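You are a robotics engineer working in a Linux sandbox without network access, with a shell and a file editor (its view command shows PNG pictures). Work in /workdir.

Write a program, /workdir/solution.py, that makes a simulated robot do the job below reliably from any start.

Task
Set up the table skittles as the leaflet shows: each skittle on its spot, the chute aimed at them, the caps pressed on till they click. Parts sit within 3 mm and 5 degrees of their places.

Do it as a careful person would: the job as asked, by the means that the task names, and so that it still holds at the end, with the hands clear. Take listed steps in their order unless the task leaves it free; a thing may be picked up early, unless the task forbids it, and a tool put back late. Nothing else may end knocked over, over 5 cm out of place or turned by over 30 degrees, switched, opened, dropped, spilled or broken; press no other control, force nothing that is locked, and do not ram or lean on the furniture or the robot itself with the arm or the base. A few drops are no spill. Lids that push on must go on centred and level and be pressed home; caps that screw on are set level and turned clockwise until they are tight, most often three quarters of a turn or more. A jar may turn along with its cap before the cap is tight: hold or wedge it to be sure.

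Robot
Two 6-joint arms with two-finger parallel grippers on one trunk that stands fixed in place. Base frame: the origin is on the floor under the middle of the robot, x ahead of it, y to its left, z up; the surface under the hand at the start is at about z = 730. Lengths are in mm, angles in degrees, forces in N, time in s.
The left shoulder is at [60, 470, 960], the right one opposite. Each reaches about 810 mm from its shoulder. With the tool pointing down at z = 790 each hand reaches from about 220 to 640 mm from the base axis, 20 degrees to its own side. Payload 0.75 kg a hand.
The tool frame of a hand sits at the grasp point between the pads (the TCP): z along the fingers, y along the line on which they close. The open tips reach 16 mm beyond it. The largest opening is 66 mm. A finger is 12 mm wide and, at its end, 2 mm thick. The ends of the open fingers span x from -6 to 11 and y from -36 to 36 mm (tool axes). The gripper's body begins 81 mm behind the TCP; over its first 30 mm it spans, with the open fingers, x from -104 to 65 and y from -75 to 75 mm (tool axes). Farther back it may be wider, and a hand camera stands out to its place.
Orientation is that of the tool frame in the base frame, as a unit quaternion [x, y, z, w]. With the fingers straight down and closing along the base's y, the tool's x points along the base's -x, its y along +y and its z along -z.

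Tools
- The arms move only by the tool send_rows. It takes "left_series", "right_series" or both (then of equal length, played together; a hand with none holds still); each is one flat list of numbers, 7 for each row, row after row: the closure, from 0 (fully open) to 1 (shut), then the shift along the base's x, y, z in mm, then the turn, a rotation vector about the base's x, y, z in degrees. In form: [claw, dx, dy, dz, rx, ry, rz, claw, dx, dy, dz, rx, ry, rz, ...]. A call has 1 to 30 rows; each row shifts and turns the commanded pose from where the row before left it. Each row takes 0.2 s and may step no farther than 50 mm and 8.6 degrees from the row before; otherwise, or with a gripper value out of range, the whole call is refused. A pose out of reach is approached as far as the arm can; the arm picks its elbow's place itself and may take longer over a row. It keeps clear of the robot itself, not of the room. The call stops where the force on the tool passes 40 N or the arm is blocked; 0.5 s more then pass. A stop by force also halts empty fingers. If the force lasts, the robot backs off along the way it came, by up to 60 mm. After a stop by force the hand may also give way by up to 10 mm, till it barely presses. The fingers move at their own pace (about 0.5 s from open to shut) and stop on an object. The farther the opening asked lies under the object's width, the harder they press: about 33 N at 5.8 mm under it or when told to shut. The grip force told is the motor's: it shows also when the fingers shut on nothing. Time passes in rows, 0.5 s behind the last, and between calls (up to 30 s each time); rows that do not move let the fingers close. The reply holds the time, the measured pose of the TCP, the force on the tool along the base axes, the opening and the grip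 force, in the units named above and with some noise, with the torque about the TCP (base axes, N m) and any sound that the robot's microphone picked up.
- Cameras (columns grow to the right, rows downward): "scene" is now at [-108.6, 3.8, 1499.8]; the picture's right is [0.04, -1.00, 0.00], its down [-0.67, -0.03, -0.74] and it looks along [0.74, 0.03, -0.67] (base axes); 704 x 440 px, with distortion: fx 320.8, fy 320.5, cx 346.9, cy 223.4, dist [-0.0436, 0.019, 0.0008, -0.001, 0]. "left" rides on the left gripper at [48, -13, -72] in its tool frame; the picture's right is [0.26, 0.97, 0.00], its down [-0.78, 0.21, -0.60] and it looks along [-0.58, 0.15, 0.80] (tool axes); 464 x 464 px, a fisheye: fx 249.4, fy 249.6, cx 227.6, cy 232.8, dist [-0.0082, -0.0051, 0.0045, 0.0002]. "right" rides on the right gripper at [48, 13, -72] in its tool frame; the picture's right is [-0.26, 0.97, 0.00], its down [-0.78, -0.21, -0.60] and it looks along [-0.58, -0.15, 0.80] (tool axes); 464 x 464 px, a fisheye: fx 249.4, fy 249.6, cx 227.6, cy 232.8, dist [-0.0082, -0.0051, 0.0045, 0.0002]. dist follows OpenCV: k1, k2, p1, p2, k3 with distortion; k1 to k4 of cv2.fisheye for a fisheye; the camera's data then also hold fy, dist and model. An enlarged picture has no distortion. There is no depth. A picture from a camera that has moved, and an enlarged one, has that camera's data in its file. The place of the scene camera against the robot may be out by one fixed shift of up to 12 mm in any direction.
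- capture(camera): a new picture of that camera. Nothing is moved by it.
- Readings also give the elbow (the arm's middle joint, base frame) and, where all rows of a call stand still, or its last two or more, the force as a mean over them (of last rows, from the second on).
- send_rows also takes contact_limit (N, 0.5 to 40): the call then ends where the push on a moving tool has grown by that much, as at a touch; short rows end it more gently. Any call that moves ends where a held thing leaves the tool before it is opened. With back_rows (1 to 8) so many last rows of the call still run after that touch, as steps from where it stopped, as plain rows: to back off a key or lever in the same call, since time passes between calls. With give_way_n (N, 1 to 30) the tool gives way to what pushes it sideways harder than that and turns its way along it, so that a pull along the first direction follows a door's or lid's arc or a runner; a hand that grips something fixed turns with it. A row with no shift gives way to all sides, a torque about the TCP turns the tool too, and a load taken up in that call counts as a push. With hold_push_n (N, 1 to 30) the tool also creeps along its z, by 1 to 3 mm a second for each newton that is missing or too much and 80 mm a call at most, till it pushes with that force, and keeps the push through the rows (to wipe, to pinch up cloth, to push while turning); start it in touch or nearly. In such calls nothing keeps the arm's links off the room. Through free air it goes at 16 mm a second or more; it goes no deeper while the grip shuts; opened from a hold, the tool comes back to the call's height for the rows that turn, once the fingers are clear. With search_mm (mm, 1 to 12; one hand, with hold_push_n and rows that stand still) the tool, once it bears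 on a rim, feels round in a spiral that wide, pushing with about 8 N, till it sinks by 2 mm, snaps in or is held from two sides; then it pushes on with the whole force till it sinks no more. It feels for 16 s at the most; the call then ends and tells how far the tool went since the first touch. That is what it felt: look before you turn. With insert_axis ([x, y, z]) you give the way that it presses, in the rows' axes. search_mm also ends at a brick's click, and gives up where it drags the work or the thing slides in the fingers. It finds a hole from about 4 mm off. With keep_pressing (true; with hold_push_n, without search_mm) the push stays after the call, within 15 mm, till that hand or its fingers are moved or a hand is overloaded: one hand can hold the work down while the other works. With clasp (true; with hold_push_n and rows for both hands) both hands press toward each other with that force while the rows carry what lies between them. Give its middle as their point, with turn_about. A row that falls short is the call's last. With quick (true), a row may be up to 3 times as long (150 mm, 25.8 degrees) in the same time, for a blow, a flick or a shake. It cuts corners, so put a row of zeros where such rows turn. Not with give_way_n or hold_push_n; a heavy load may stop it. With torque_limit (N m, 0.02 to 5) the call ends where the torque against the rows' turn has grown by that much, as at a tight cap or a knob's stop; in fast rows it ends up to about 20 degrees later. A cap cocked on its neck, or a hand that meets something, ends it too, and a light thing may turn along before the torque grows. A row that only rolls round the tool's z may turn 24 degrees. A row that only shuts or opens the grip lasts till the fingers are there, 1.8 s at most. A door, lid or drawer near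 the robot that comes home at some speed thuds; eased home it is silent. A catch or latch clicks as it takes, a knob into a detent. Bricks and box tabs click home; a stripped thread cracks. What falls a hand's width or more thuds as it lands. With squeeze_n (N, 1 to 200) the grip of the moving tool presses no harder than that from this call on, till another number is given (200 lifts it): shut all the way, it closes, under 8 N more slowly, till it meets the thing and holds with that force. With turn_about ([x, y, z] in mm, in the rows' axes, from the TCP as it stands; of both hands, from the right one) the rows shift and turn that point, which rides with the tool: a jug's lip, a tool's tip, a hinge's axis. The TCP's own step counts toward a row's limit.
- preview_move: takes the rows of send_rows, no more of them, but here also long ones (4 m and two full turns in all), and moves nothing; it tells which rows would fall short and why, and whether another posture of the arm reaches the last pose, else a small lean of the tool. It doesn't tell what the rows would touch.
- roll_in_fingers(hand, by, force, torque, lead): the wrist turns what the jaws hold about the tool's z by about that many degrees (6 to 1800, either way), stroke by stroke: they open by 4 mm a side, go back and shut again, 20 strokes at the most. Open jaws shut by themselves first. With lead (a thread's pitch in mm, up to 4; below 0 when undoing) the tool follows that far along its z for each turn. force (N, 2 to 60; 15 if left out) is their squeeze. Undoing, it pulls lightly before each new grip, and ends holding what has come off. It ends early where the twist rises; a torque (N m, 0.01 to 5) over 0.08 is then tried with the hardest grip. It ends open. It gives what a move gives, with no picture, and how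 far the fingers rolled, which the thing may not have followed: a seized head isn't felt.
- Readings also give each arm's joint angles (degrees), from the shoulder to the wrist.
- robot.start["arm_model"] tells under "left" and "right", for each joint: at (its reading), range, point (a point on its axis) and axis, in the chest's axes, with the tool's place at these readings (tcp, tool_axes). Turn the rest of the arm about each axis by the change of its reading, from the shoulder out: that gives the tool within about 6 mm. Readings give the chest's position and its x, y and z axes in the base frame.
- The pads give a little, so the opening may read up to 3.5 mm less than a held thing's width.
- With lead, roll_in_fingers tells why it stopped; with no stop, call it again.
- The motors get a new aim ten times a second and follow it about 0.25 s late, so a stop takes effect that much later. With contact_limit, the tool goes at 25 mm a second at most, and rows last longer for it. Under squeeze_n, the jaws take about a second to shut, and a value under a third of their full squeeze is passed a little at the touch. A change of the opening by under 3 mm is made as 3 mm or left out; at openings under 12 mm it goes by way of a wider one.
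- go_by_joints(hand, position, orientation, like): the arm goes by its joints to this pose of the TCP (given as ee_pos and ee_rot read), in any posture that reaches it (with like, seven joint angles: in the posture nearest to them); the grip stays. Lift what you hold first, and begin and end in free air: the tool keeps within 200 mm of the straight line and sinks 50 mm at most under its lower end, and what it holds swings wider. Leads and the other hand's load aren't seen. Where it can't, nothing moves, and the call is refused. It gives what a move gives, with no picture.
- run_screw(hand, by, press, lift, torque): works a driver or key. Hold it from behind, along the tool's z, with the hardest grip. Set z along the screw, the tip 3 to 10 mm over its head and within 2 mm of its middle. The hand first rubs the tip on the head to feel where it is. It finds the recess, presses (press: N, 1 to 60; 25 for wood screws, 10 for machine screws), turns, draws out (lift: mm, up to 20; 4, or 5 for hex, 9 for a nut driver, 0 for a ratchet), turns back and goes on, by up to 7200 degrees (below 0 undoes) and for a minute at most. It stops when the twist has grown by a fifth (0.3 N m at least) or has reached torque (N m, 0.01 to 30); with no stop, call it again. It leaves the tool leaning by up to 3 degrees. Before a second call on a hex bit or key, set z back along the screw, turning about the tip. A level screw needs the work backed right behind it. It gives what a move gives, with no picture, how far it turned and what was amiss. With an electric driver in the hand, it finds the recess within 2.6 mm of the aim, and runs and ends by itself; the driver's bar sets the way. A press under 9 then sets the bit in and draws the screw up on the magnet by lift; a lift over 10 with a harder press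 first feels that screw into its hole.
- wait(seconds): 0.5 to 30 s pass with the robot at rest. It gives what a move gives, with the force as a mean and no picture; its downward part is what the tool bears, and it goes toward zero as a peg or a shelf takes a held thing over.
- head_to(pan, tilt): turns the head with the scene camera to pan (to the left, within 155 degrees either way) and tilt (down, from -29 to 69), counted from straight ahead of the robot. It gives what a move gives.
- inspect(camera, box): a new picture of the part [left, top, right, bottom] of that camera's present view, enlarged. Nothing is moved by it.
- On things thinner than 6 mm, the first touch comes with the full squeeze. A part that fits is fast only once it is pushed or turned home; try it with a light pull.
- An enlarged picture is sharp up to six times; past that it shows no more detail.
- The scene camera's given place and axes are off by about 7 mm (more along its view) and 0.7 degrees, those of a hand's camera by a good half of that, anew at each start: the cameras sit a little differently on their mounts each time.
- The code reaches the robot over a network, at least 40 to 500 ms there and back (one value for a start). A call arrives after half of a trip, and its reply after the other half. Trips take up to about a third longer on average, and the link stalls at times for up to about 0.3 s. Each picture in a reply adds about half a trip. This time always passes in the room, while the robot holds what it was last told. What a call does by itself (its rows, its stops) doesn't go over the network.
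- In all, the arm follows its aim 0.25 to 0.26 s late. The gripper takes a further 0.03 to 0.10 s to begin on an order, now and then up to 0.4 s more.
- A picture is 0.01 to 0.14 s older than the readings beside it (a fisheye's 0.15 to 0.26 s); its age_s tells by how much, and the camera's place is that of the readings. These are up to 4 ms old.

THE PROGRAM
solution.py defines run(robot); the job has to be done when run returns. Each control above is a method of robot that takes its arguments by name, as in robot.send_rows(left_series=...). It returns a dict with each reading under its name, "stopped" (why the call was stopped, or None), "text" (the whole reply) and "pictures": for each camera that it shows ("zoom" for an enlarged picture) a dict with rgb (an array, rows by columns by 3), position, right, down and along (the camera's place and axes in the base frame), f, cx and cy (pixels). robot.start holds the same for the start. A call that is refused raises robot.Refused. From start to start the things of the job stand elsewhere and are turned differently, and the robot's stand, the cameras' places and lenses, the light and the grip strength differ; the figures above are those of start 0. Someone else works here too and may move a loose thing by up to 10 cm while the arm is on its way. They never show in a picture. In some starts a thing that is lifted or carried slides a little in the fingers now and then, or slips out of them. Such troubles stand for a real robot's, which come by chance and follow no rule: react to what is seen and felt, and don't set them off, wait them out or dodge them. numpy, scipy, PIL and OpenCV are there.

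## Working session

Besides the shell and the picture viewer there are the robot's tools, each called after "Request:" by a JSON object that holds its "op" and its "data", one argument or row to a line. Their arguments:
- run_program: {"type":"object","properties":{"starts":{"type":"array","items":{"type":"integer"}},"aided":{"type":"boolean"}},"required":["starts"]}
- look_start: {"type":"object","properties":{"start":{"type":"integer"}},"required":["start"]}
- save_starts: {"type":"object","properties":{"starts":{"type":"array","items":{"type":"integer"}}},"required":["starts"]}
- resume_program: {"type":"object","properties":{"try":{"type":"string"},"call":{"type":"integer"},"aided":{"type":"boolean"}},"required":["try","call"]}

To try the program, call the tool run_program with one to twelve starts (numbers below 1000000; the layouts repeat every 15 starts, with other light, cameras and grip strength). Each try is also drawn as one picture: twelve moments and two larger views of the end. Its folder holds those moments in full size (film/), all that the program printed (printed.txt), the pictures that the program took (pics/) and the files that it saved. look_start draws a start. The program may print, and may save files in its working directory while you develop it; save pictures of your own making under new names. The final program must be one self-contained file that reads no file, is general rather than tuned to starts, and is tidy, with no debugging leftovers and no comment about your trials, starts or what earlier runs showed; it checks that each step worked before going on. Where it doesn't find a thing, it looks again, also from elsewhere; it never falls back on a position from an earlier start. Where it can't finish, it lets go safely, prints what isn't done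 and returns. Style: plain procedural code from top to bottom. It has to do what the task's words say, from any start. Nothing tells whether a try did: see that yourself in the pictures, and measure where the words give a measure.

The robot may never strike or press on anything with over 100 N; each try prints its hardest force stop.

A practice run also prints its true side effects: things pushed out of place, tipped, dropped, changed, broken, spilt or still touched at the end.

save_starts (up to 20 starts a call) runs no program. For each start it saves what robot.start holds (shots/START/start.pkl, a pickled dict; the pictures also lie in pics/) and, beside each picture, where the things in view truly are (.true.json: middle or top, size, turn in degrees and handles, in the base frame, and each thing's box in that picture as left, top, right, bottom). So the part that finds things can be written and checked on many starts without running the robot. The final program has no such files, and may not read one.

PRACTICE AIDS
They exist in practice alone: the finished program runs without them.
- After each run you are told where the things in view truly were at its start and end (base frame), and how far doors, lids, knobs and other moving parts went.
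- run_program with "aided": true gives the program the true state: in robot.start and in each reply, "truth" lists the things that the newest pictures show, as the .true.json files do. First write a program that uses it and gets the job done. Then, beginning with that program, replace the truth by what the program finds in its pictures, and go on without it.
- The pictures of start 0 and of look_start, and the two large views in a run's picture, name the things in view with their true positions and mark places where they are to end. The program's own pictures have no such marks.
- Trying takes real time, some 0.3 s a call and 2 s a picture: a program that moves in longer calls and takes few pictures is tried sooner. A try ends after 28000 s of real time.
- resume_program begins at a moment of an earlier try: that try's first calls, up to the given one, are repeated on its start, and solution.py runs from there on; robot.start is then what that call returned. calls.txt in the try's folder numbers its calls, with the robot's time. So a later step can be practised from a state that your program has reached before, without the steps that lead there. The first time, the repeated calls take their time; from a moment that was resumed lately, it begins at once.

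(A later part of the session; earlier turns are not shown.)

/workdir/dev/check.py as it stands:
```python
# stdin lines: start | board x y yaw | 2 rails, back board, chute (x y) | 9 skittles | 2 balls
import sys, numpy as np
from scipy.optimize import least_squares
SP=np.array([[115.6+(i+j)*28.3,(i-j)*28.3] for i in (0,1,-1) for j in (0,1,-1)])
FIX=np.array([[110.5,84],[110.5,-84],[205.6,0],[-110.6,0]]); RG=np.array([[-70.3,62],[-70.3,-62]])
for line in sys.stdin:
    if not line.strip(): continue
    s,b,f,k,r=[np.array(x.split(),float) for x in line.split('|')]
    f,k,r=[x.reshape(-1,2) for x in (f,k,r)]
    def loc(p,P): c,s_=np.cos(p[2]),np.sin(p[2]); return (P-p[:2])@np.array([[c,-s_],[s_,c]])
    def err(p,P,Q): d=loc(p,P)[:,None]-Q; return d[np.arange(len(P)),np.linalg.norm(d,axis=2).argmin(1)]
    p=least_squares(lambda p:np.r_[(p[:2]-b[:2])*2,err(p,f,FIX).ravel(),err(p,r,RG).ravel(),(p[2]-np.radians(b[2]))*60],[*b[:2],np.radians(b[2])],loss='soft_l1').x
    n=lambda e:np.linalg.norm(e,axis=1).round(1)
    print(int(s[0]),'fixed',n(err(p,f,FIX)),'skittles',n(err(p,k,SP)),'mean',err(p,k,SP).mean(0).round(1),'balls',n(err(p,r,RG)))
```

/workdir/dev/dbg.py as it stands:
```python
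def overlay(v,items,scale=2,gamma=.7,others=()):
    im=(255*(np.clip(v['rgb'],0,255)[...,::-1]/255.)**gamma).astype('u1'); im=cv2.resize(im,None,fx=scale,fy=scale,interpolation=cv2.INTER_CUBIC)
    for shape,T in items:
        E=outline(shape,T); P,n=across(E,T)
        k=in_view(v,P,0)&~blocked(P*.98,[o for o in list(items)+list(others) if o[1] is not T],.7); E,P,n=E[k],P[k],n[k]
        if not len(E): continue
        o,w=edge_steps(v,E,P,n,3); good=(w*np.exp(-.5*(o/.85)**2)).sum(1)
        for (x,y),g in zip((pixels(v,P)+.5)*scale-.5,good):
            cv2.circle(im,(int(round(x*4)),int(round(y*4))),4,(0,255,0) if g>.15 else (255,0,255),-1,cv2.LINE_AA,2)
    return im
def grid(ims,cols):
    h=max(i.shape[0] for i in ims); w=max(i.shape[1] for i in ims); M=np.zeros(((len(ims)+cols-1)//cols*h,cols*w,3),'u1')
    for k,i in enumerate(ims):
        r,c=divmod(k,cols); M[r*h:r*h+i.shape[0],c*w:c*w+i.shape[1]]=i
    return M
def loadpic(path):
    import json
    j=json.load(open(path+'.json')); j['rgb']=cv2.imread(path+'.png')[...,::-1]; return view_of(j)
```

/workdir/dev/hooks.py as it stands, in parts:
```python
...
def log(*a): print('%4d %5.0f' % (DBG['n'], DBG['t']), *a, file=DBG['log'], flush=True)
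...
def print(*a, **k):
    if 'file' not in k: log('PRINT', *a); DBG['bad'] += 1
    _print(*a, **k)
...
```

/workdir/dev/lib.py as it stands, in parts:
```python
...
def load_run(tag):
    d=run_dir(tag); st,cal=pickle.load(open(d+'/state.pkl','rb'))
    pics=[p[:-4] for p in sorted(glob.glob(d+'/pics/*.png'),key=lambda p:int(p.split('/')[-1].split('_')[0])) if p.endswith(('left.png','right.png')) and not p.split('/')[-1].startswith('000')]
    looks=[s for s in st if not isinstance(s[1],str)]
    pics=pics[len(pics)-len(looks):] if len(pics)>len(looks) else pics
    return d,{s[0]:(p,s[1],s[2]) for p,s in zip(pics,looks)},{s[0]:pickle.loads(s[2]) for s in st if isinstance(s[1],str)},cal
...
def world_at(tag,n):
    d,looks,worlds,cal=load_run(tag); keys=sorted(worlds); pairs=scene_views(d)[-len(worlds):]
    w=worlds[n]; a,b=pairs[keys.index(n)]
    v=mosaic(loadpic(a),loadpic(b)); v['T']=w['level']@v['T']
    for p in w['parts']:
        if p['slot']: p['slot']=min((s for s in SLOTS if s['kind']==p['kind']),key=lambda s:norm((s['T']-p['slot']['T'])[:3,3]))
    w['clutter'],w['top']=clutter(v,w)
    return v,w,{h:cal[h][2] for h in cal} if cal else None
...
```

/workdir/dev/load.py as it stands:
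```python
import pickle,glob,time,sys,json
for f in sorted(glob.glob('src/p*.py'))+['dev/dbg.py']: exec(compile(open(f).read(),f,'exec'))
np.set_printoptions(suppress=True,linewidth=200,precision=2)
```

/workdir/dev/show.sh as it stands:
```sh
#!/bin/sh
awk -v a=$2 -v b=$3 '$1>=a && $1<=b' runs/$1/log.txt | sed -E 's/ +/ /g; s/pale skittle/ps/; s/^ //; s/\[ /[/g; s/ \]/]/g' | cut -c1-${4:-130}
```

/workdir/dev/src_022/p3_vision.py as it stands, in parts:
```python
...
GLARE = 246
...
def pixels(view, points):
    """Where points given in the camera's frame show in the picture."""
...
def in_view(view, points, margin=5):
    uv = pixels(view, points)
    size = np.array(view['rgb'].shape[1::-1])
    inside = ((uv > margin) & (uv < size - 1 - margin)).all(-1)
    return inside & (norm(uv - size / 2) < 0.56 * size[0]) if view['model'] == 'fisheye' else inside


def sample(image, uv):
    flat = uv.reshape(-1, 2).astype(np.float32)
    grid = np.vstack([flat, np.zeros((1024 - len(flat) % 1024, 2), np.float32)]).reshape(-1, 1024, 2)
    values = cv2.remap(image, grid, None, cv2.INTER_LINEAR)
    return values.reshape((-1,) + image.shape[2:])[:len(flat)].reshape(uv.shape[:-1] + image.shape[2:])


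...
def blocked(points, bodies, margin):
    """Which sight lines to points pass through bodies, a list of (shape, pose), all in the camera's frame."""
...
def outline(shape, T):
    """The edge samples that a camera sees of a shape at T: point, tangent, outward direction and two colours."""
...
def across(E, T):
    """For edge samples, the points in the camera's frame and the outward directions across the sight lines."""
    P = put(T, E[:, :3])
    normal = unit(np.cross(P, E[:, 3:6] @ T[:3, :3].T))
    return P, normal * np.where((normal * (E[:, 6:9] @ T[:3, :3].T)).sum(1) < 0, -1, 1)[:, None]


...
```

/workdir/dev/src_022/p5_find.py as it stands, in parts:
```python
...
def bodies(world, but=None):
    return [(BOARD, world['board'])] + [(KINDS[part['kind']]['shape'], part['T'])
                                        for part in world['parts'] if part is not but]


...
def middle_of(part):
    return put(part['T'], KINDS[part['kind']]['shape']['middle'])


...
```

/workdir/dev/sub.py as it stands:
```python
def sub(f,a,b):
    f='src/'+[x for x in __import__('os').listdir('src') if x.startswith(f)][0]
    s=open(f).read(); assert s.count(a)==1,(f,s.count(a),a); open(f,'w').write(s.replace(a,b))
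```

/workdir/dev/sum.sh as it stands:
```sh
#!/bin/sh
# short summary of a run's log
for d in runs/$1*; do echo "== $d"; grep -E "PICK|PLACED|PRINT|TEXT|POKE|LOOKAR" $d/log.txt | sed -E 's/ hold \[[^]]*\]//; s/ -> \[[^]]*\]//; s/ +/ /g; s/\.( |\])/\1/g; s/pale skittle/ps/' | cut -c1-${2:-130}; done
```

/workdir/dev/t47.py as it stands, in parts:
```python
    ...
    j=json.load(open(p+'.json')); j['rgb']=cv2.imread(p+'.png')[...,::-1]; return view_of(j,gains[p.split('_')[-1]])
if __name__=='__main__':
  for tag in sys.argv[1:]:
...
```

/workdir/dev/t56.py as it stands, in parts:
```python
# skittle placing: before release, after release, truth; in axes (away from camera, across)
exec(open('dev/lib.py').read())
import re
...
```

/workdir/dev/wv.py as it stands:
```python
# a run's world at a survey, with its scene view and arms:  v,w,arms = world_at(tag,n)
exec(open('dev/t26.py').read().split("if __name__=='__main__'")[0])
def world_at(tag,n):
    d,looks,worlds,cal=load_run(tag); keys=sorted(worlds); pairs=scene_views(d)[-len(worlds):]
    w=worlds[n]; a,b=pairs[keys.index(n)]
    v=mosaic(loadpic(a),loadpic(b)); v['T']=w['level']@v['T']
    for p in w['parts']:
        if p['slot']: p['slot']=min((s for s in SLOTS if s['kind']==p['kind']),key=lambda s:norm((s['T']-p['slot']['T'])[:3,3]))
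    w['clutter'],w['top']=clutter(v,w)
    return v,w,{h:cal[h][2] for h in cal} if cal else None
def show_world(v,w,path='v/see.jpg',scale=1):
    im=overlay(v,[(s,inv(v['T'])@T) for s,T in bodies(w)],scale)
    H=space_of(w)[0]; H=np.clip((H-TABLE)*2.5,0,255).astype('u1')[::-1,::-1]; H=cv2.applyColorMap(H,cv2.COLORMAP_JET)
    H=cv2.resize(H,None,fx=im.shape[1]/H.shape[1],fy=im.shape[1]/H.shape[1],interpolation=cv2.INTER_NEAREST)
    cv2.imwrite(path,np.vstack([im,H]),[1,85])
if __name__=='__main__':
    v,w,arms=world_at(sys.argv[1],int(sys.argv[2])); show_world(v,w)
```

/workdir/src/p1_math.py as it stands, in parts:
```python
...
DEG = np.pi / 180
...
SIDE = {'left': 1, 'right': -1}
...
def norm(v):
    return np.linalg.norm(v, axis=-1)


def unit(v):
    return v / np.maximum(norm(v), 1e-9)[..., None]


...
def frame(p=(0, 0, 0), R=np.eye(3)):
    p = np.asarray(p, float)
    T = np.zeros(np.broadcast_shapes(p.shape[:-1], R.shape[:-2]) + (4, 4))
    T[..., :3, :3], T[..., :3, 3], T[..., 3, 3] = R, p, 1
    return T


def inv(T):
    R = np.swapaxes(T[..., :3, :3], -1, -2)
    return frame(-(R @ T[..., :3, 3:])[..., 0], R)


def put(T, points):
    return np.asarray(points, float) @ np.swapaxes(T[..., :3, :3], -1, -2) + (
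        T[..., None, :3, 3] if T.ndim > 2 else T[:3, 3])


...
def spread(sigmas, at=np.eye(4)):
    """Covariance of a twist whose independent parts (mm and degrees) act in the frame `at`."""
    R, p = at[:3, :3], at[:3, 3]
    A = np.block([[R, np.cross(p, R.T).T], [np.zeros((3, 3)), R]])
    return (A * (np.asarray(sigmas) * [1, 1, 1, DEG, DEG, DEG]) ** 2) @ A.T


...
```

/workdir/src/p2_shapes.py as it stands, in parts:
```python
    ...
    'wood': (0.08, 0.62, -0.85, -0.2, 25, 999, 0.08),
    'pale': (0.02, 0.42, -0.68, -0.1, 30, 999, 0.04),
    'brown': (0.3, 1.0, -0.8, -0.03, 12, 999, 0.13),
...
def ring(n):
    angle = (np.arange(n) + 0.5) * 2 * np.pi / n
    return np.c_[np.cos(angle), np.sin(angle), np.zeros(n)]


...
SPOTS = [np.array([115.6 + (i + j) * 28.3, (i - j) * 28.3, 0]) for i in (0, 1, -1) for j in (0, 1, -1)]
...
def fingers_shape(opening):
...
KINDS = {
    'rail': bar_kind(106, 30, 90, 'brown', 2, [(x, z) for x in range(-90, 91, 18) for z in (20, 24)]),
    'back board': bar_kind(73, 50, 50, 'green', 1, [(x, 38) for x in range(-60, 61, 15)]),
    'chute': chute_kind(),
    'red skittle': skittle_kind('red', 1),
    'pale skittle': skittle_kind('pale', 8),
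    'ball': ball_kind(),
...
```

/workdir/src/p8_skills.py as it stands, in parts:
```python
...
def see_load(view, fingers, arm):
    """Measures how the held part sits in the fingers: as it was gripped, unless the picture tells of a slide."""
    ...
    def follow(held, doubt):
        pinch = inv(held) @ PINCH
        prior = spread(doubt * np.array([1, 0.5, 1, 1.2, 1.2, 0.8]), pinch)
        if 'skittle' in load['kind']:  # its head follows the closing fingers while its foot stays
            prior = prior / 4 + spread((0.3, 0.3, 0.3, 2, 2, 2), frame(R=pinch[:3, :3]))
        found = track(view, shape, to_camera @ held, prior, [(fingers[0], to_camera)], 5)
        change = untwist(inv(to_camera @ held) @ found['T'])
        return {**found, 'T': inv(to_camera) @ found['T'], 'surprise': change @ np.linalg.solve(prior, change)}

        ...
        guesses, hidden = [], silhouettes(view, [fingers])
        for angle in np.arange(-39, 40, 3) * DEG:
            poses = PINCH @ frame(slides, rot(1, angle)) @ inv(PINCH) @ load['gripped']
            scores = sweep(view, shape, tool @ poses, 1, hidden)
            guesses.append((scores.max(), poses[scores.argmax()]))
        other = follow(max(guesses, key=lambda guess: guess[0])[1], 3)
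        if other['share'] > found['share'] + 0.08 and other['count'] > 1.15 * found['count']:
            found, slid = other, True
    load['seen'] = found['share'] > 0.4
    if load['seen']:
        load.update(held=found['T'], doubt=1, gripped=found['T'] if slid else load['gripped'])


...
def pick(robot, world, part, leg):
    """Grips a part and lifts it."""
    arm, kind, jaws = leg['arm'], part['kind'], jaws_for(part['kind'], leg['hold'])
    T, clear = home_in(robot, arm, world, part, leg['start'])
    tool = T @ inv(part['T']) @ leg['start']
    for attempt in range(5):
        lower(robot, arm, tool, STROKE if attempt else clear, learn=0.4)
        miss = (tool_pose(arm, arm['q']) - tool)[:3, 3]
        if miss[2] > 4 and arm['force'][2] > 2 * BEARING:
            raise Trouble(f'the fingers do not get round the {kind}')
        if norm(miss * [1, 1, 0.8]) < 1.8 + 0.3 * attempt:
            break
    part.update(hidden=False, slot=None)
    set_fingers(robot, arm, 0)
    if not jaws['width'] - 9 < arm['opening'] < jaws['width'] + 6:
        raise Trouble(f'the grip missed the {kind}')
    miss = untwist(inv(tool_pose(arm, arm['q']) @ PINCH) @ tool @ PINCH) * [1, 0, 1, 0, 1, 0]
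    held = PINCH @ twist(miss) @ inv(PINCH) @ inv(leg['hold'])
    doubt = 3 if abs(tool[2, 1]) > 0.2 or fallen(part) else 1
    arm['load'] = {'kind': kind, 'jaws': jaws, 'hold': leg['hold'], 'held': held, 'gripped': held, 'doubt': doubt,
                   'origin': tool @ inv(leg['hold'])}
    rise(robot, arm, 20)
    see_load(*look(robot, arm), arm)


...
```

View /workdir/v/see.jpg

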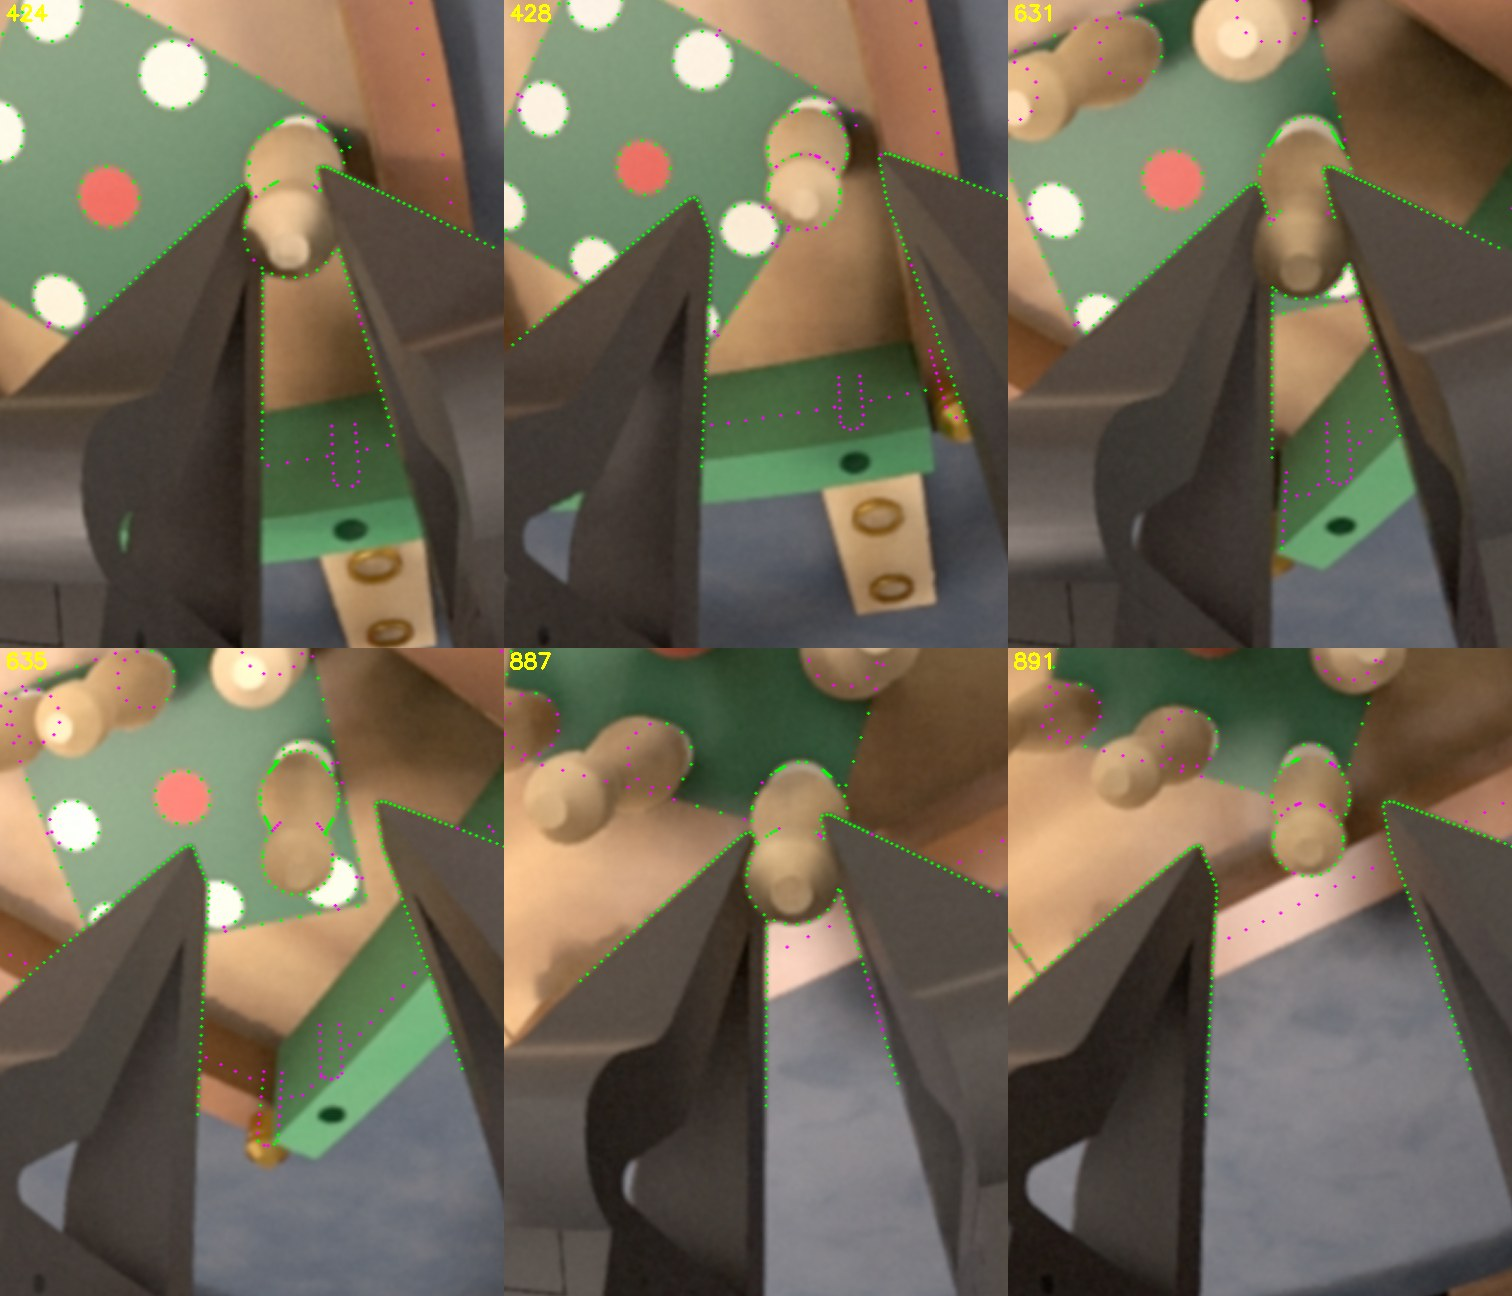

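```bash
cd /workdir; export OMP_NUM_THREADS=1; grep -n "def loadpic" -A8 dev/dbg.py; cat > dev/t57.py <<'EOF'
# colours just inside pale skittle edges (picking looks) and inside white discs (placing looks)
exec(open('dev/lib.py').read())
def hp(p,cal):
    h='left' if p.endswith('left') else 'right'; j=json.load(open(p+'.json')); j=j.get('camera',j)
    v=loadpic(p); v['rgb']=np.where(v['rgb']>GLARE,v['rgb'],np.minimum(v['rgb']*np.float32(cal[h][2]['gains']),GLARE)); return v,h
def chroma(c): l=np.log(c+6); return np.c_[l[:,0]-l[:,1],l[:,2]-l[:,1],c.max(1)]
if __name__=='__main__':
  for d in sorted(glob.glob('runs/023*')):
    d,looks,worlds,cal=load_run(d); out={(h,k):[] for h in SIDE for k in ('pale','white')}
    for n,(p,T,items) in sorted(looks.items())[::2]:
        names=[i[0] for i in items]
        if 'pale skittle' not in names: continue
        v,h=hp(p,cal); fg=[(fingers_shape(items[0][1]),items[0][2])]
        S=[i for i in items if i[0]=='pale skittle'][0][2]; sh=KINDS['pale skittle']['shape']
        if 'board' not in names:
            E=outline(sh,S); P,nn=across(E,S); ok=in_view(v,P)&~blocked(P-2.5*unit(P),fg,1.5)
            out[h,'pale'].append(chroma(sample(v['rgb'],pixels(v,(unit(P)-nn*2.5/v['f'])[ok]))))
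        else:
            B=[i for i in items if i[0]=='board'][0][2]; w=worlds[max(k for k in worlds if k<=n)]
            oth=fg+[(sh,S)]+[(s,B@inv(w['board'])@X) for s,X in bodies(w)[1:]]
            P=put(B,np.vstack([s+6.5*ring(8) for s in SPOTS[1:]])); ok=in_view(v,P)&~blocked(P,oth,1.5)
            out[h,'white'].append(chroma(sample(v['rgb'],pixels(v,P[ok]))))
    for k,x in out.items():
        if x: x=np.vstack(x); x=x[x[:,2]<GLARE]; print(d[-3:],k,len(x),'red',np.percentile(x[:,0],[3,15,50,85,97]),'blue',np.percentile(x[:,1],[3,15,50,85,97]))
EOF
python dev/t57.py
```

```text
16:def loadpic(path):
17-    import json
18-    j=json.load(open(path+'.json')); j['rgb']=cv2.imread(path+'.png')[...,::-1]; return view_of(j)
100 ('left', 'pale') 682 red [0.16 0.18 0.22 0.26 0.28] blue [-0.43 -0.39 -0.33 -0.29 -0.25]
100 ('left', 'white') 25 red [0.04 0.04 0.05 0.09 0.1 ] blue [-0.17 -0.16 -0.1  -0.09 -0.09]
100 ('right', 'pale') 557 red [0.14 0.16 0.19 0.22 0.24] blue [-0.42 -0.39 -0.34 -0.28 -0.25]
100 ('right', 'white') 59 red [0.03 0.04 0.06 0.08 0.09] blue [-0.2  -0.19 -0.16 -0.11 -0.07]
101 ('left', 'pale') 769 red [0.16 0.17 0.2  0.22 0.24] blue [-0.43 -0.4  -0.36 -0.31 -0.28]
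101 ('right', 'pale') 676 red [0.14 0.16 0.18 0.22 0.23] blue [-0.41 -0.36 -0.3  -0.26 -0.22]Traceback (most recent call last):
  File "/workdir/dev/t57.py", line 24, in <module>
    if x: x=np.vstack(x); x=x[x[:,2]<GLARE]; print(d[-3:],k,len(x),'red',np.percentile(x[:,0],[3,15,50,85,97]),'blue',np.percentile(x[:,1],[3,15,50,85,97]))
                                                                         ~~~~~~~~~~~~~^^^^^^^^^^^^^^^^^^^^^^^^
    return _quantile_unchecked(
        a, q, axis, out, overwrite_input, method, keepdims, weights)
    return _ureduce(a,
                    func=_quantile_ureduce_func,
    ...<5 lines>...
                    overwrite_input=overwrite_input,
                    method=method)
    r = func(a, **kwargs)
    result = _quantile(arr,
                       quantiles=q,
    ...<2 lines>...
                       out=out,
                       weights=wgt)
    slices_having_nans = np.isnan(arr[-1, ...])
                                  ~~~^^^^^^^^^
IndexError: index -1 is out of bounds for axis 0 with size 0
```

```bash
cd /workdir; export OMP_NUM_THREADS=1; sed -i 's/x=x\[x\[:,2\]<GLARE\]; print/x=np.vstack([x[x[:,2]<GLARE],x[:1]]); print/; s/if x: x=np.vstack/if x and sum(map(len,x)): x=np.vstack/' dev/t57.py; python dev/t57.py | tail -n +7 | sed -E 's/ +/ /g'
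```

```text
101 ('right', 'white') 1 red [-0. -0. -0. -0. -0.] blue [-0. -0. -0. -0. -0.]
102 ('left', 'pale') 584 red [0.15 0.16 0.19 0.22 0.24] blue [-0.4 -0.37 -0.32 -0.27 -0.25]
102 ('left', 'white') 591 red [0.01 0.02 0.03 0.04 0.05] blue [-0.12 -0.11 -0.11 -0.1 -0.09]
102 ('right', 'pale') 340 red [0.16 0.17 0.19 0.22 0.24] blue [-0.41 -0.38 -0.32 -0.27 -0.25]
102 ('right', 'white') 1 red [-0. -0. -0. -0. -0.] blue [-0. -0. -0. -0. -0.]
104 ('left', 'pale') 669 red [0.12 0.17 0.22 0.25 0.27] blue [-0.47 -0.44 -0.38 -0.33 -0.27]
104 ('right', 'pale') 606 red [0.11 0.15 0.2 0.24 0.26] blue [-0.44 -0.41 -0.33 -0.27 -0.23]
104 ('right', 'white') 80 red [0.03 0.04 0.05 0.06 0.07] blue [-0.19 -0.18 -0.16 -0.15 -0.14]
108 ('left', 'pale') 387 red [0.06 0.11 0.15 0.18 0.19] blue [-0.39 -0.36 -0.31 -0.26 -0.23]
108 ('right', 'pale') 1016 red [0.1 0.13 0.16 0.19 0.22] blue [-0.41 -0.38 -0.33 -0.27 -0.24]
108 ('right', 'white') 112 red [-0.02 0. 0.01 0.03 0.06] blue [-0.14 -0.13 -0.12 -0.11 -0.08]
109 ('left', 'pale') 537 red [0.14 0.15 0.18 0.21 0.27] blue [-0.43 -0.38 -0.33 -0.28 -0.26]
109 ('right', 'pale') 860 red [0.14 0.16 0.18 0.22 0.24] blue [-0.46 -0.4 -0.33 -0.28 -0.24]
109 ('right', 'white') 278 red [-0.04 -0.01 0.04 0.06 0.08] blue [-0.22 -0.19 -0.14 -0.06 -0.04]
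112 ('left', 'pale') 536 red [0.07 0.14 0.17 0.2 0.22] blue [-0.42 -0.39 -0.34 -0.29 -0.25]
112 ('left', 'white') 1 red [-0. -0. -0. -0. -0.] blue [-0. -0. -0. -0. -0.]
112 ('right', 'pale') 779 red [0.09 0.14 0.17 0.2 0.24] blue [-0.42 -0.36 -0.3 -0.25 -0.19]
112 ('right', 'white') 24 red [-0.01 -0.01 -0.01 -0.01 -0. ] blue [-0.03 -0.02 -0.01 -0. -0. ]
t99 ('left', 'pale') 630 red [0.15 0.16 0.19 0.22 0.25] blue [-0.4 -0.36 -0.31 -0.27 -0.24]
t99 ('right', 'pale') 561 red [0.13 0.14 0.17 0.19 0.22] blue [-0.4 -0.36 -0.29 -0.24 -0.21]
t99 ('right', 'white') 3 red [0. 0.02 0.07 0.09 0.09] blue [-0.24 -0.23 -0.19 -0.14 -0.12]
```

```bash
cd /workdir; export OMP_NUM_THREADS=1; cat > dev/t58.py <<'EOF'
# replay see_load over each skittle placing; compare the last in-hand estimate with the pose seen after release
exec(open('dev/lib.py').read())
exec(open('dev/t57.py').read().split("if __name__")[0].split("exec(open('dev/lib.py').read())")[1])
cache='v/t58.pkl'
import os
if not os.path.exists(cache):
  seqs=[]
  for d in sorted(glob.glob('runs/023*')):
    d,looks,worlds,cal=load_run(d); L=open(d+'/log.txt').read().split('\n'); keys=sorted(looks)
    for i,l in enumerate(L):
        if ('PLACED' in l or 'does not sit' in l) and 'skittle' in l:
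            n=int(l.split()[0]); j=max(k for k in range(i) if ' PICK ' in L[k]); kind='red skittle' if 'red' in l else 'pale skittle'
            ns=[int(x.split()[0]) for x in L[j:i] if 'in hand' in x]
            pk=L[j]; tip=abs(float(pk.split('tip ')[1].split()[0]))
            items=looks[n][2]; B=[x for x in items if x[0]=='board'][-1][2]; S=[x for x in items if 'skittle' in x[0]][-1][2]
            seqs.append(dict(d=d,kind=kind,ns=ns,looks=[looks[k] for k in ns],after=(inv(B)@S)[:3,3],eye=inv(B)[:3,3],cal={h:(0,0,{'gains':cal[h][2]['gains']}) for h in cal},doubt=3 if tip>11 else 1))
  pickle.dump(seqs,open(cache,'wb'))
seqs=pickle.load(open(cache,'rb')); rows=[]; exec(sys.argv[1] if len(sys.argv)>1 else '')
for s in seqs:
    arm=None; hist=[]
    for p,T,items in s['looks']:
        v,h=hp(p,s['cal']); v['T']=T; tool=T@items[0][2]
        if arm is None:
            held=inv(items[0][2])@items[1][1]
            arm={'load':{'kind':s['kind'],'held':held,'gripped':held,'doubt':s['doubt']}}
        arm['opening']=items[0][1]
        see_load(v,(fingers_shape(arm['opening']),tool),arm); hist.append(arm['load']['held'])
    B=[x for x in items if x[0]=='board'][-1][2]; a=unit(s['after'][:2]-s['eye'][:2]); A=np.array([a,[-a[1],a[0]]])
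    rows.append([*A@(s['after']-(inv(B)@items[0][2]@hist[-1])[:3,3])[:2],*A@(s['after']-(inv(B)@items[0][2]@hist[0])[:3,3])[:2],int(s['d'].split('start')[1]),s['ns'][-1]])
R=np.array(rows); np.set_printoptions(precision=1)
for c,nm in ((0,'last along'),(1,'last across'),(2,'first along'),(3,'first across')): print(nm,'mean %.2f sd %.2f'%(R[:,c].mean(),R[:,c].std()),np.percentile(R[:,c],[0,5,25,50,75,95,100]))
print(R[(norm(R[:,:2])>2)])
EOF
python dev/t58.py | tail -32
```

```text
last along mean 0.38 sd 1.35 [-5.5 -1.5 -0.3  0.3  1.   3.   4. ]
last across mean 0.17 sd 0.84 [-1.7 -1.2 -0.3  0.2  0.8  1.4  2.4]
first along mean 0.01 sd 1.38 [-5.9 -1.7 -0.6  0.   0.7  1.9  3.4]
first across mean -0.07 sd 1.13 [-7.6 -1.5 -0.5  0.   0.6  1.2  1.9]
[[   1.9   -1.2    2.    -1.5  100.   925. ]
 [   2.2    1.     2.2    1.   100.  1028. ]
 [   1.8    1.4    1.8    1.5  102.   603. ]
 [   3.3   -0.6    1.8   -1.8  108.   424. ]
 [   2.6    2.4    2.8    1.9  108.   467. ]
 [   3.5   -0.8    1.3   -1.4  108.   631. ]
 [   4.     0.2    1.2   -0.1  108.   887. ]
 [   3.1    1.    -0.1   -0.2  108.   926. ]
 [   1.9    2.3    1.5    1.7  108.   950. ]
 [  -5.5    0.6   -5.9    0.7  109.   867. ]
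 [   3.1    1.     0.5    0.2  112.   431. ]
 [   2.9    1.6    3.4    0.9  112.   532. ]
 [   2.2    0.     2.    -0.5   99.   810. ]]
```

```bash
cd /workdir; export OMP_NUM_THREADS=1; (python dev/t58.py "BOUNDS[COLOUR['pale']]=(0.07,0.42,-0.68,-0.2,30,999,0)" | cut -c1-100) ; python dev/see.py 023_start109 2.4 120,130,330,400 852 857 867 871; dev/show.sh 023_start109 850 871 100 | grep -v "fit board" | tail -32
```

```text
last along mean 0.31 sd 1.29 [-5.5 -1.5 -0.4  0.3  1.   2.2  3.8]
last across mean 0.11 sd 0.89 [-2.3 -1.4 -0.4  0.1  0.7  1.5  2.3]
first along mean 0.01 sd 1.38 [-5.9 -1.7 -0.6  0.   0.7  1.9  3.4]
first across mean -0.07 sd 1.12 [-7.5 -1.6 -0.5 -0.   0.5  1.2  1.9]
[[   2.5    0.5    0.7    0.2  100.   772. ]
 [   1.9   -1.2    2.    -1.6  100.   925. ]
 [   2.2    1.     2.3    0.9  100.  1028. ]
 [  -1.8   -2.3   -5.9   -7.5  102.   528. ]
 [   1.8    1.4    1.8    1.4  102.   603. ]
 [   3.3   -0.6    1.7   -1.6  108.   424. ]
 [   2.2    2.2    2.8    1.9  108.   467. ]
 [   3.8    0.1   -0.1   -0.2  108.   926. ]
 [   1.9    2.3    1.5    1.7  108.   950. ]
 [  -5.5    0.4   -5.9    0.7  109.   867. ]
 [   2.9    1.6    3.4    0.9  112.   532. ]
 [   2.2    0.     2.    -0.5   99.   810. ]]
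852 2130 in hand [0.2 -0.4 -1.1] [-0.3 -0.7 -0.] open 12.2
852 2130 seen [-0.1 -0.1 29.1]
853 2133 lower 20 miss [0.2 -0.6 -0.2] rot 0.3 F [0.8 -0.1 1.4]
854 2136 lower 20 miss [-0.1 -0.3 0.5] rot 0.2 F [0.8 1.1 1.3]
855 2136 fit ps share 0.78 sight 0.66 n 39 [0.2 0.1 0.1] [-0.2 0.6 -0.]
855 2136 fit ps share 0.60 sight 0.89 n 23 [-0.8 -0.1 0.1] [-0.4 -0.5 -0.2]
855 2136 in hand [-0.7 -0.2 -1.3] [-0.3 0.4 -0.] open 12.2
855 2136 seen [-0.4 -0.7 2.9]
856 2138 lower 3 miss [-0.8 0.9 -3.] rot 0.2 F [0.2 -0.2 4.9]
856 2138 sink [1.3 -2.9]
857 2141 lower 20 miss [-0.2 1. -1.7] rot 0.2 F [-0.2 -0.2 1.]
858 2144 lower 20 miss [-1.2 0.3 -0.7] rot 0.0 F [-1.4 -0.2 1.3]
859 2146 lower 20 miss [-1. 0.2 -1.4] rot 0.3 F [-0.8 0.2 0.8]
860 2149 lower 20 miss [0.7 0.8 0.8] rot 0.3 F [0.9 -0.1 0.8]
861 2152 lower 20 miss [-0.2 0.1 -0.3] rot 0.2 F [0.4 -0.5 1.2]
862 2152 fit ps share 0.81 sight 0.72 n 44 [-0. -0.2 0.1] [0.2 0.9 -0.]
862 2152 fit ps share 0.78 sight 0.81 n 27 [-0.3 0.8 -0.3] [-1.2 -1.4 -0.4]
862 2152 in hand [-0.3 -0.5 -1.2] [-0.8 0.4 -0.1] open 12.2
862 2152 seen [-1. -0.5 2.3]
863 2155 lower 20 miss [0.6 -0.9 0.1] rot 0.2 F [1.2 0.6 2.]
864 2158 lower 20 miss [-0.6 -1.1 -1.6] rot 0.3 F [-2.9 -2.1 -0.3]
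865 2160 lower 20 miss [0.9 0.6 0.7] rot 0.3 F [-0.3 0.3 0.7]
866 2163 lower 20 miss [0.4 0.7 0.4] rot 0.4 F [0.9 -0.1 0.5]
867 2163 fit ps share 0.87 sight 0.68 n 45 [0.1 -0.1 0.1] [-0.1 0.9 -0.]
867 2163 in hand [-0.6 -0.4 -1.2] [-0.5 0.6 -0.1] open 11.9
867 2163 seen [0.8 0.1 3.2]
868 2165 lower 3 miss [-0.9 1.1 -0.3] rot 0.1 F [-1.3 -0.6 0.6]
868 2165 sink [1.3 -0.3]
868 2165 release [1.3 -0.3] F [-1.3 -0.6 0.6]
869 2167 fingers 34 34.0 F [-0.8 -0.4 0.8]
871 2169 fit ps share 0.92 sight 1.00 n 66 [-4.5 -1.4 0.] [-0. 0.1 0.]
871 2169 PRINT the ps does not sit in its placeTraceback (most recent call last):
  File "/workdir/dev/see.py", line 14, in <module>
    p,T,items=looks[int(a)]; v=loadpic(p); last={}
              ~~~~~^^^^^^^^
KeyError: 857
```

```bash
cd /workdir; export OMP_NUM_THREADS=1; python - <<'EOF'
exec(open('dev/sub.py').read())
sub('p2',"'pale': (0.02, 0.42, -0.68, -0.1, 30, 999, 0.04)","'pale': (0.06, 0.42, -0.68, -0.19, 30, 999, 0)")
sub('p8',"prior = prior / 4 + spread((0.3, 0.3, 0.3, 2, 2, 2), frame(R=pinch[:3, :3]))","prior = prior / 4 + min(doubt, 1) ** 2 * spread((0.3, 0.3, 0.3, 2, 2, 2), frame(R=pinch[:3, :3]))")
sub('p8',"[(fingers[0], to_camera)], 5)","[(fingers[0], to_camera)], 5 * min(doubt, 1))")
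sub('p8','''    load['seen'] = found['share'] > 0.4
''','''    if load['seen'] and 'skittle' in load['kind']:  # the rim of a spot behind it may pass for its own
        steady = follow(load['held'], 0.3)
        if steady['share'] > found['share'] - 0.08:
            found, slid = steady, False
    load['seen'] = found['share'] > 0.4
''')
sub('p8',"'origin': tool @ inv(leg['hold'])}","'seen': False, 'origin': tool @ inv(leg['hold'])}")
EOF
sed -i "s/'doubt':s\['doubt'\]}}/'doubt':s['doubt'],'seen':False}}/" dev/t58.py; python dev/t58.py | cut -c1-100
```

```text
last along mean 0.24 sd 1.22 [-5.8 -1.3 -0.5  0.2  0.9  2.   2.7]
last across mean 0.04 sd 1.03 [-5.3 -1.4 -0.4  0.   0.7  1.4  2.2]
first along mean 0.01 sd 1.39 [-5.9 -1.7 -0.6  0.   0.7  1.9  3.4]
first across mean -0.07 sd 1.13 [-7.6 -1.5 -0.5 -0.   0.5  1.2  1.9]
[[  -1.8   -1.    -1.7   -0.6  100.   537. ]
 [   1.2   -1.7    1.    -1.7  100.   675. ]
 [   2.5    0.6    0.8    0.2  100.   772. ]
 [   2.1   -1.1    2.    -1.6  100.   925. ]
 [   2.4    0.9    2.3    0.9  100.  1028. ]
 [  -1.7   -2.3   -5.9   -7.6  102.   528. ]
 [   1.7    1.6    1.8    1.4  102.   603. ]
 [   1.6   -2.1    0.4   -0.6  104.  1200. ]
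 [   0.9    2.2    2.8    1.9  108.   467. ]
 [   2.7    0.9   -0.2   -0.2  108.   926. ]
 [   1.7    1.8    1.5    1.7  108.   950. ]
 [  -0.3   -5.3   -0.5   -1.   109.   535. ]
 [  -5.8    0.5   -5.9    0.7  109.   867. ]
 [   2.4    1.7    3.4    0.9  112.   532. ]]
```

```bash
cd /workdir; export OMP_NUM_THREADS=1; sed -i "s/steady\['share'\] > found\['share'\] - 0.08/steady['count'] > 0.95 * found['count']/" src/p8_skills.py; python dev/t58.py | cut -c1-100 | sed -n '1,2p;5,30p'; dev/sum.sh 023_start104 110 | tail -48 | head -38
```

```text
last along mean 0.25 sd 1.23 [-6.  -1.3 -0.5  0.3  0.9  2.   2.7]
last across mean 0.07 sd 1.03 [-5.3 -1.5 -0.4  0.1  0.8  1.5  2.2]
[[   1.2   -1.7    1.    -1.7  100.   675. ]
 [   2.5    0.6    0.8    0.2  100.   772. ]
 [   2.    -0.9    2.    -1.6  100.   925. ]
 [   2.4    0.9    2.3    0.9  100.  1028. ]
 [  -1.7   -2.1   -5.9   -7.6  102.   528. ]
 [   1.7    1.6    1.8    1.4  102.   603. ]
 [   1.6   -2.1    0.4   -0.6  104.  1200. ]
 [   0.9    2.2    2.8    1.9  108.   467. ]
 [   1.9   -0.6    1.3   -1.4  108.   631. ]
 [   2.7    0.9   -0.2   -0.2  108.   926. ]
 [   1.8    1.9    1.5    1.7  108.   950. ]
 [  -0.3   -5.3   -0.5   -1.   109.   535. ]
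 [  -6.     0.3   -5.9    0.7  109.   867. ]
 [   2.4    1.7    3.4    0.9  112.   532. ]]
 622 1280 PLACED ps [-0.1 -0.7 0 ] yaw 0.0
 627 1291 PICK ps left [522.1 182.7 766 ] tilt 8 tip 0 q [-29 52 58 -8 73 -73] False
 646 1337 PICK ps right [264.2 -0.3 766 ] tilt 8 tip 0 q [65 45 71 5 67 64] True
 671 1386 PLACED ps [-0.2 0.4 0.1] yaw 0.0
 676 1397 PICK ps left [528.9 236.5 766 ] tilt 8 tip 0 q [-25 52 57 -4 78 -26] False
 695 1441 PICK ps right [265.4 -0.5 766 ] tilt 8 tip 0 q [65 45 70 5 67 64] True
 724 1499 PLACED ps [-0.7 1.4 0 ] yaw 0.0
 729 1510 PICK ps left [577.5 238 766 ] tilt 8 tip 0 q [-21 55 53 -8 72 -96] False
 748 1560 PICK ps right [265 -0.2 766 ] tilt 8 tip 0 q [65 46 70 5 67 64] True
 758 1583 TEXT ['stopped in row 27 (right hand): the held thing left the tool; the commanded pose is now the m
 758 1583 PRINT the right arm was stopped: stopped in row 27 (right hand): the held thing left the tool; the c
 763 1592 PICK ps right [ 383.4 -163.8 766 ] tilt 17 tip -0 q [ 49 41 81 -11 73 -21] True
 800 1658 PLACED ps [0.3 0.8 0 ] yaw 0.0
 805 1670 PRINT no red skittle is within reach
 807 1670 LOOKAROUND
 828 1745 PRINT no red skittle is within reach
 830 1745 PRINT no red skittle is within reach
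 832 1745 LOOKAROUND
 853 1825 PRINT no red skittle is within reach
 855 1825 LOOKAROUND
 876 1900 PRINT no red skittle is within reach
 878 1900 LOOKAROUND
 928 2066 PRINT no red skittle is within reach
 930 2066 LOOKAROUND
 951 2140 PRINT no red skittle is within reach
 953 2140 LOOKAROUND
 974 2215 PRINT no red skittle is within reach
 976 2215 LOOKAROUND
 997 2290 PRINT no red skittle is within reach
 999 2290 LOOKAROUND
1020 2365 PRINT no red skittle is within reach
1022 2365 PICK ps left [321.4 227.3 766 ] tilt 8 tip 0 q [-40 24 112 -7 51 -37] False
1039 2411 PICK ps right [264.3 -0.1 766 ] tilt 8 tip 0 q [65 45 70 5 67 64] True
1066 2461 PLACED ps [-0.5 0.5 0 ] yaw 0.0
1071 2473 PICK ps left [488.8 288.6 766 ] tilt 8 tip 0 q [-22 41 80 -3 67 -22] False
1089 2522 PICK ps right [264.4 0.5 766 ] tilt 8 tip 0 q [65 46 70 5 67 64] True
1109 2562 PLACED ps [ 0.7 -0.6 0 ] yaw 0.0
1113 2569 PICK ps left [535.1 298.7 766 ] tilt 8 tip 0 q [-19 48 65 -3 75 -20] False
```

```bash
cd /workdir; export OMP_NUM_THREADS=1; python - <<'EOF'
exec(open('dev/sub.py').read())
sub('p8',"prior = prior / 4 + min(doubt, 1) ** 2 * spread(","prior = prior / 4 + spread(")
sub('p8',"[(fingers[0], to_camera)], 5 * min(doubt, 1))","[(fingers[0], to_camera)], 5)")
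sub('p8','''    if load['seen'] and 'skittle' in load['kind']:  # the rim of a spot behind it may pass for its own
        steady = follow(load['held'], 0.3)
        if steady['count'] > 0.95 * found['count']:
            found, slid = steady, False
''','')
sub('p8',"'seen': False, 'origin'","'origin'")
EOF
grep -E "PICK|PRINT|SURVEY|route" runs/023_start104/log.txt | awk '$1<620' | sed -E 's/ hold \[[^]]*\]//; s/ +/ /g; s/\.( |\])/\1/g; s/pale skittle/ps/' | cut -c1-125
```

```text
 8 6 SURVEY [526.4 -67 ] -89.6 missing [] fallen [] filled 0
 41 144 SURVEY [526.4 -67 ] -89.6 missing [] fallen [] filled 0
 74 254 SURVEY [526.4 -67 ] -89.6 missing [] fallen [] filled 0
 74 254 PICK rail right [ 659.6 -195.4 745 ] tilt 22 tip 14 q [ 22 65 42 9 53 108] -> [ 443.2 -178.2 748 ] True
 85 279 route (29, 15, array([ 25.1, 71.2, 79.2, 82 , 103 ]))
 109 318 SURVEY [526.4 -67 ] -89.6 missing [] fallen [] filled 1
 109 318 PICK rail left [661.1 58.9 745 ] tilt 28 tip -22 q [ -26 67 39 -8 47 -112] -> [ 310 -210 730] False
 118 342 route (47, 24, array([25.5, 49.8, 65 , 81.5, 83.1]))
 132 383 PICK rail right [ 310.1 -213.3 745 ] tilt 17 tip 0 q [ 57 37 100 -14 57 -24] -> [ 611.3 -176.8 748 ] True
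 141 399 route (62, 15, array([ 23.1, 57.9, 69.1, 81.1, 102.6]))
 205 513 SURVEY [526.6 -67 ] -89.5 missing [] fallen [] filled 2
 205 513 PICK cap right [ 364.3 -375.3 739.2] tilt 25 tip 0 q [ 15 35 108 3 60 13] -> [610.8 -86.8 778 ] True
 213 528 route (43, 15, array([ 22.8, 47.1, 70.4, 71.9, 102.9]))
 251 597 SURVEY [526.6 -67 ] -89.5 missing [] fallen [] filled 3
 251 597 PICK cap right [ 417.9 -474.2 739.2] tilt 8 tip 0 q [ 1 30 113 -4 43 3] -> [ 612.3 -266.8 778 ] True
 259 611 route (42, 15, array([ 22.2, 22.5, 50.2, 68.1, 103 ]))
 339 737 SURVEY [526.6 -67 ] -89.5 missing [] fallen [] filled 4
 339 737 PICK cap right [ 306 -359.7 739.2] tilt 8 tip 0 q [ 23 21 133 2 32 21] -> [442.8 -88.2 778 ] True
 348 754 route (37, 15, array([ 22.2, 22.4, 22.5, 22.5, 103 ]))
 377 807 PRINT the right arm was stopped: stopped in row 5 (right hand): the held thing left the tool; the commanded pose is 
 382 818 SURVEY [524.8 -61.1] -89.8 missing [] fallen [] filled 5
 382 818 PICK cap right [ 378.2 -493.1 739.2] tilt 8 tip 0 q [ -3 26 122 -5 38 1] -> [ 441.6 -261.9 778 ] True
 390 831 route (30, 15, array([ 22.2, 22.4, 22.5, 22.7, 103 ]))
 425 890 SURVEY [524.7 -61.1] -89.8 missing [] fallen [] filled 6
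 425 890 PICK chute left [698.7 305.1 761.6] tilt 17 tip 0 q [-17 61 47 5 56 160] -> [524.3 49.5 748 ] True
 434 911 route (60, 15, array([ 24.8, 80.7, 87.7, 121.6, 130.6]))
 435 915 PRINT the left arm was stopped: stopped in row 13 (left hand): the held thing left the tool; the commanded pose is n
 440 926 SURVEY [524.7 -61.1] -89.8 missing ['red skittle'] fallen [] filled 6
 440 926 PICK chute left [702.9 259.8 761.7] tilt 22 tip 14 q [-22 64 41 6 54 123] -> [524.3 49.5 748 ] True
 449 962 route (55, 15, array([ 28.3, 51.3, 82.8, 130.9, 132.6]))
 484 1026 SURVEY [524.5 -60.9] -89.7 missing [] fallen ['red skittle'] filled 7
 484 1026 PICK back board right [ 744.4 -438.9 755 ] tilt 28 tip -14 q [ 10 66 39 -24 52 -100] -> [ 525.4 -266.5 748 ] True
 495 1055 route (33, 15, array([23.6, 25.1, 69.5, 69.8, 93.1]))
 591 1212 SURVEY [524.4 -60.9] -89.7 missing [] fallen ['red skittle'] filled 8
 591 1212 PICK ps right [402.1 34.5 766 ] tilt 17 tip 0 q [ 61 54 54 -17 59 -126] -> [ 581.5 -176.2 748 ] True
 600 1232 route (71, 22, array([23.8, 42.2, 43.7, 52.5, 70 ]))
```

```bash
cd /workdir; export OMP_NUM_THREADS=1; cat dev/t32.py; cat dev/mkresume.py; python dev/wv.py 023_start104 805; python - <<'EOF'
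exec(open('dev/lib.py').read())
v,w,arms=world_at('023_start104',805)
p=[p for p in w['parts'] if p['kind']=='red skittle'][0]; print(p['T'], middle_of(p), [a['offsets']/DEG for a in arms.values()])
EOF
```

```text
# Monte Carlo: can the planner recover a fallen part?  t32.py kind n seed
exec(open('dev/lib.py').read())
kind=sys.argv[1].replace('_',' '); N=int(sys.argv[2]); rng=np.random.default_rng(int(sys.argv[3])); about=KINDS[kind]
base=[]
for tag in ('020_start3','020_start4','020_start5','020_start8','019_start1'):
    d,looks,worlds,cal=load_run(tag)
    ns=[n for n,w in sorted(worlds.items()) if n>80 and open_slots({**w,'parts':[{**p,'slot':p['slot'] and min((s for s in SLOTS if s['kind']==p['kind']),key=lambda s:norm((s['T']-p['slot']['T'])[:3,3]))} for p in w['parts']]})[:1] and sum(1 for p in w['parts'] if p['slot'])==dict(rail=0,cap=3,chute=6).get(kind,7 if kind=='back board' else 11)] or [sorted(worlds)[2]]
    base.append(world_at(tag,ns[0]))
ok=0; bad=[]
for i in range(N):
    v,w,arms=base[i%len(base)]; w={**w,'parts':[dict(p) for p in w['parts']],'variety':0}
    slot=[s for s in open_slots(w) if s['kind']==kind][0]
    part=[p for p in w['parts'] if p['kind']==kind and not p['slot']][0]; H=space_of(w,part)[0]
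    while True:
        p=np.array([rng.uniform(270,660),rng.uniform(-450,350),0]); g=ground_under(w,p); yaw=rng.uniform(0,6.28)
        T=frame(g,rot(2,yaw))@about['rests'][min(int(sys.argv[4]) if len(sys.argv)>4 else 1,len(about['rests'])-1)]
        h=H[cell_of(put(T,np.vstack([about['shape']['edges'][:,:3]])))]
        if abs(h-g[2]).max()<1: break
    part['T']=T; t0=time.time(); legs=[]
    for k in range(6):
        mv,leg,target=choose(arms,w,[(part,w['board']@slot['T'])])
        if not leg: legs.append('FAIL'); break
        legs.append(('' if mv is part else mv['kind']+':')+'%s%.0f>%.0f%s'%(leg['arm']['hand'][0],np.arccos(-leg['start'][2,2])/DEG,np.arccos(-(leg['to']@leg['hold'])[2,2])/DEG,'^' if lean(leg['to'])<.1 else '|' if abs(leg['to'][2,0])>.9 and not about['round'] else '_'))
        if leg['arrives']: ok+=1; break
        mv.update(T=leg['to'],slot=None)
    if not (leg and leg['arrives']):
        H=np.clip((space_of(w)[0]-TABLE)*2.5,0,255).astype('u1'); H=cv2.applyColorMap(H,cv2.COLORMAP_JET); r,c=cell_of(T[:3,3]); cv2.circle(H,(int(c),int(r)),5,(255,255,255),1)
        H=H[::-1,::-1][60:,60:-30].copy(); cv2.putText(H,str(i),(5,20),0,.7,(255,255,255),2); bad.append(H); cv2.imwrite('v/bad_%s.jpg'%kind[0],grid(bad,3))
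    print(i,g.round(),'yaw %.0f'%(yaw/DEG),' '.join(legs),'%.0fs'%(time.time()-t0),flush=True)
print(kind,ok,'of',N)
# usage: mkresume.py RUN SURVEYCALL [body.py] -> dev/_resume.py ; resume the run at SURVEYCALL
import pickle,sys,glob,base64,zlib
d=sorted(glob.glob('runs/'+sys.argv[1]+'*'))[0]; st,cal=pickle.load(open(d+'/state.pkl','rb'))
w=[pickle.loads(s[2]) for s in st if isinstance(s[1],str) and s[0]==int(sys.argv[2])][0]
blob=base64.b64encode(zlib.compress(pickle.dumps((w,{h:c[2] for h,c in cal.items()},{h:(None,None,c[2]) for h,c in cal.items()})))).decode()
body=open(sys.argv[3]).read() if len(sys.argv)>3 else 'def resumed(robot, arms, world): work(robot, arms, world)\n'
open('dev/_resume.py','w').write(f'''
import base64, zlib
{body}
def _run(robot):
    world, arms, DBG['cal'] = pickle.loads(zlib.decompress(base64.b64decode({blob!r})))
    DBG['n'] = {sys.argv[2]}
    world['tries'] = []; world.pop('taken', None)
    for part in world['parts']:
        if part['slot']: part['slot'] = next(s for s in SLOTS if s['kind'] == part['kind'] and np.allclose(s['T'], part['slot']['T'], atol=1.5))
    for arm in arms.values():
        arm.update(load=None); take_reading(arm, robot.start); arm['claw'] = 1 - arm['opening'] / 66; anchor(robot, arm)
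    survey(robot, world)
    resumed(robot, arms, world)
''')
[[ -0.02   0.97   0.24 657.52]
 [  0.08   0.24  -0.97 191.22]
 [ -1.     0.    -0.08 742.44]
 [  0.     0.     0.     1.  ]] [666.15 156.39 739.49] [array([ 0.44, -0.21,  0.46, -0.13, -0.26,  2.75]), array([-0.89,  0.24, -0.14,  3.04,  1.22, -2.54])]
```

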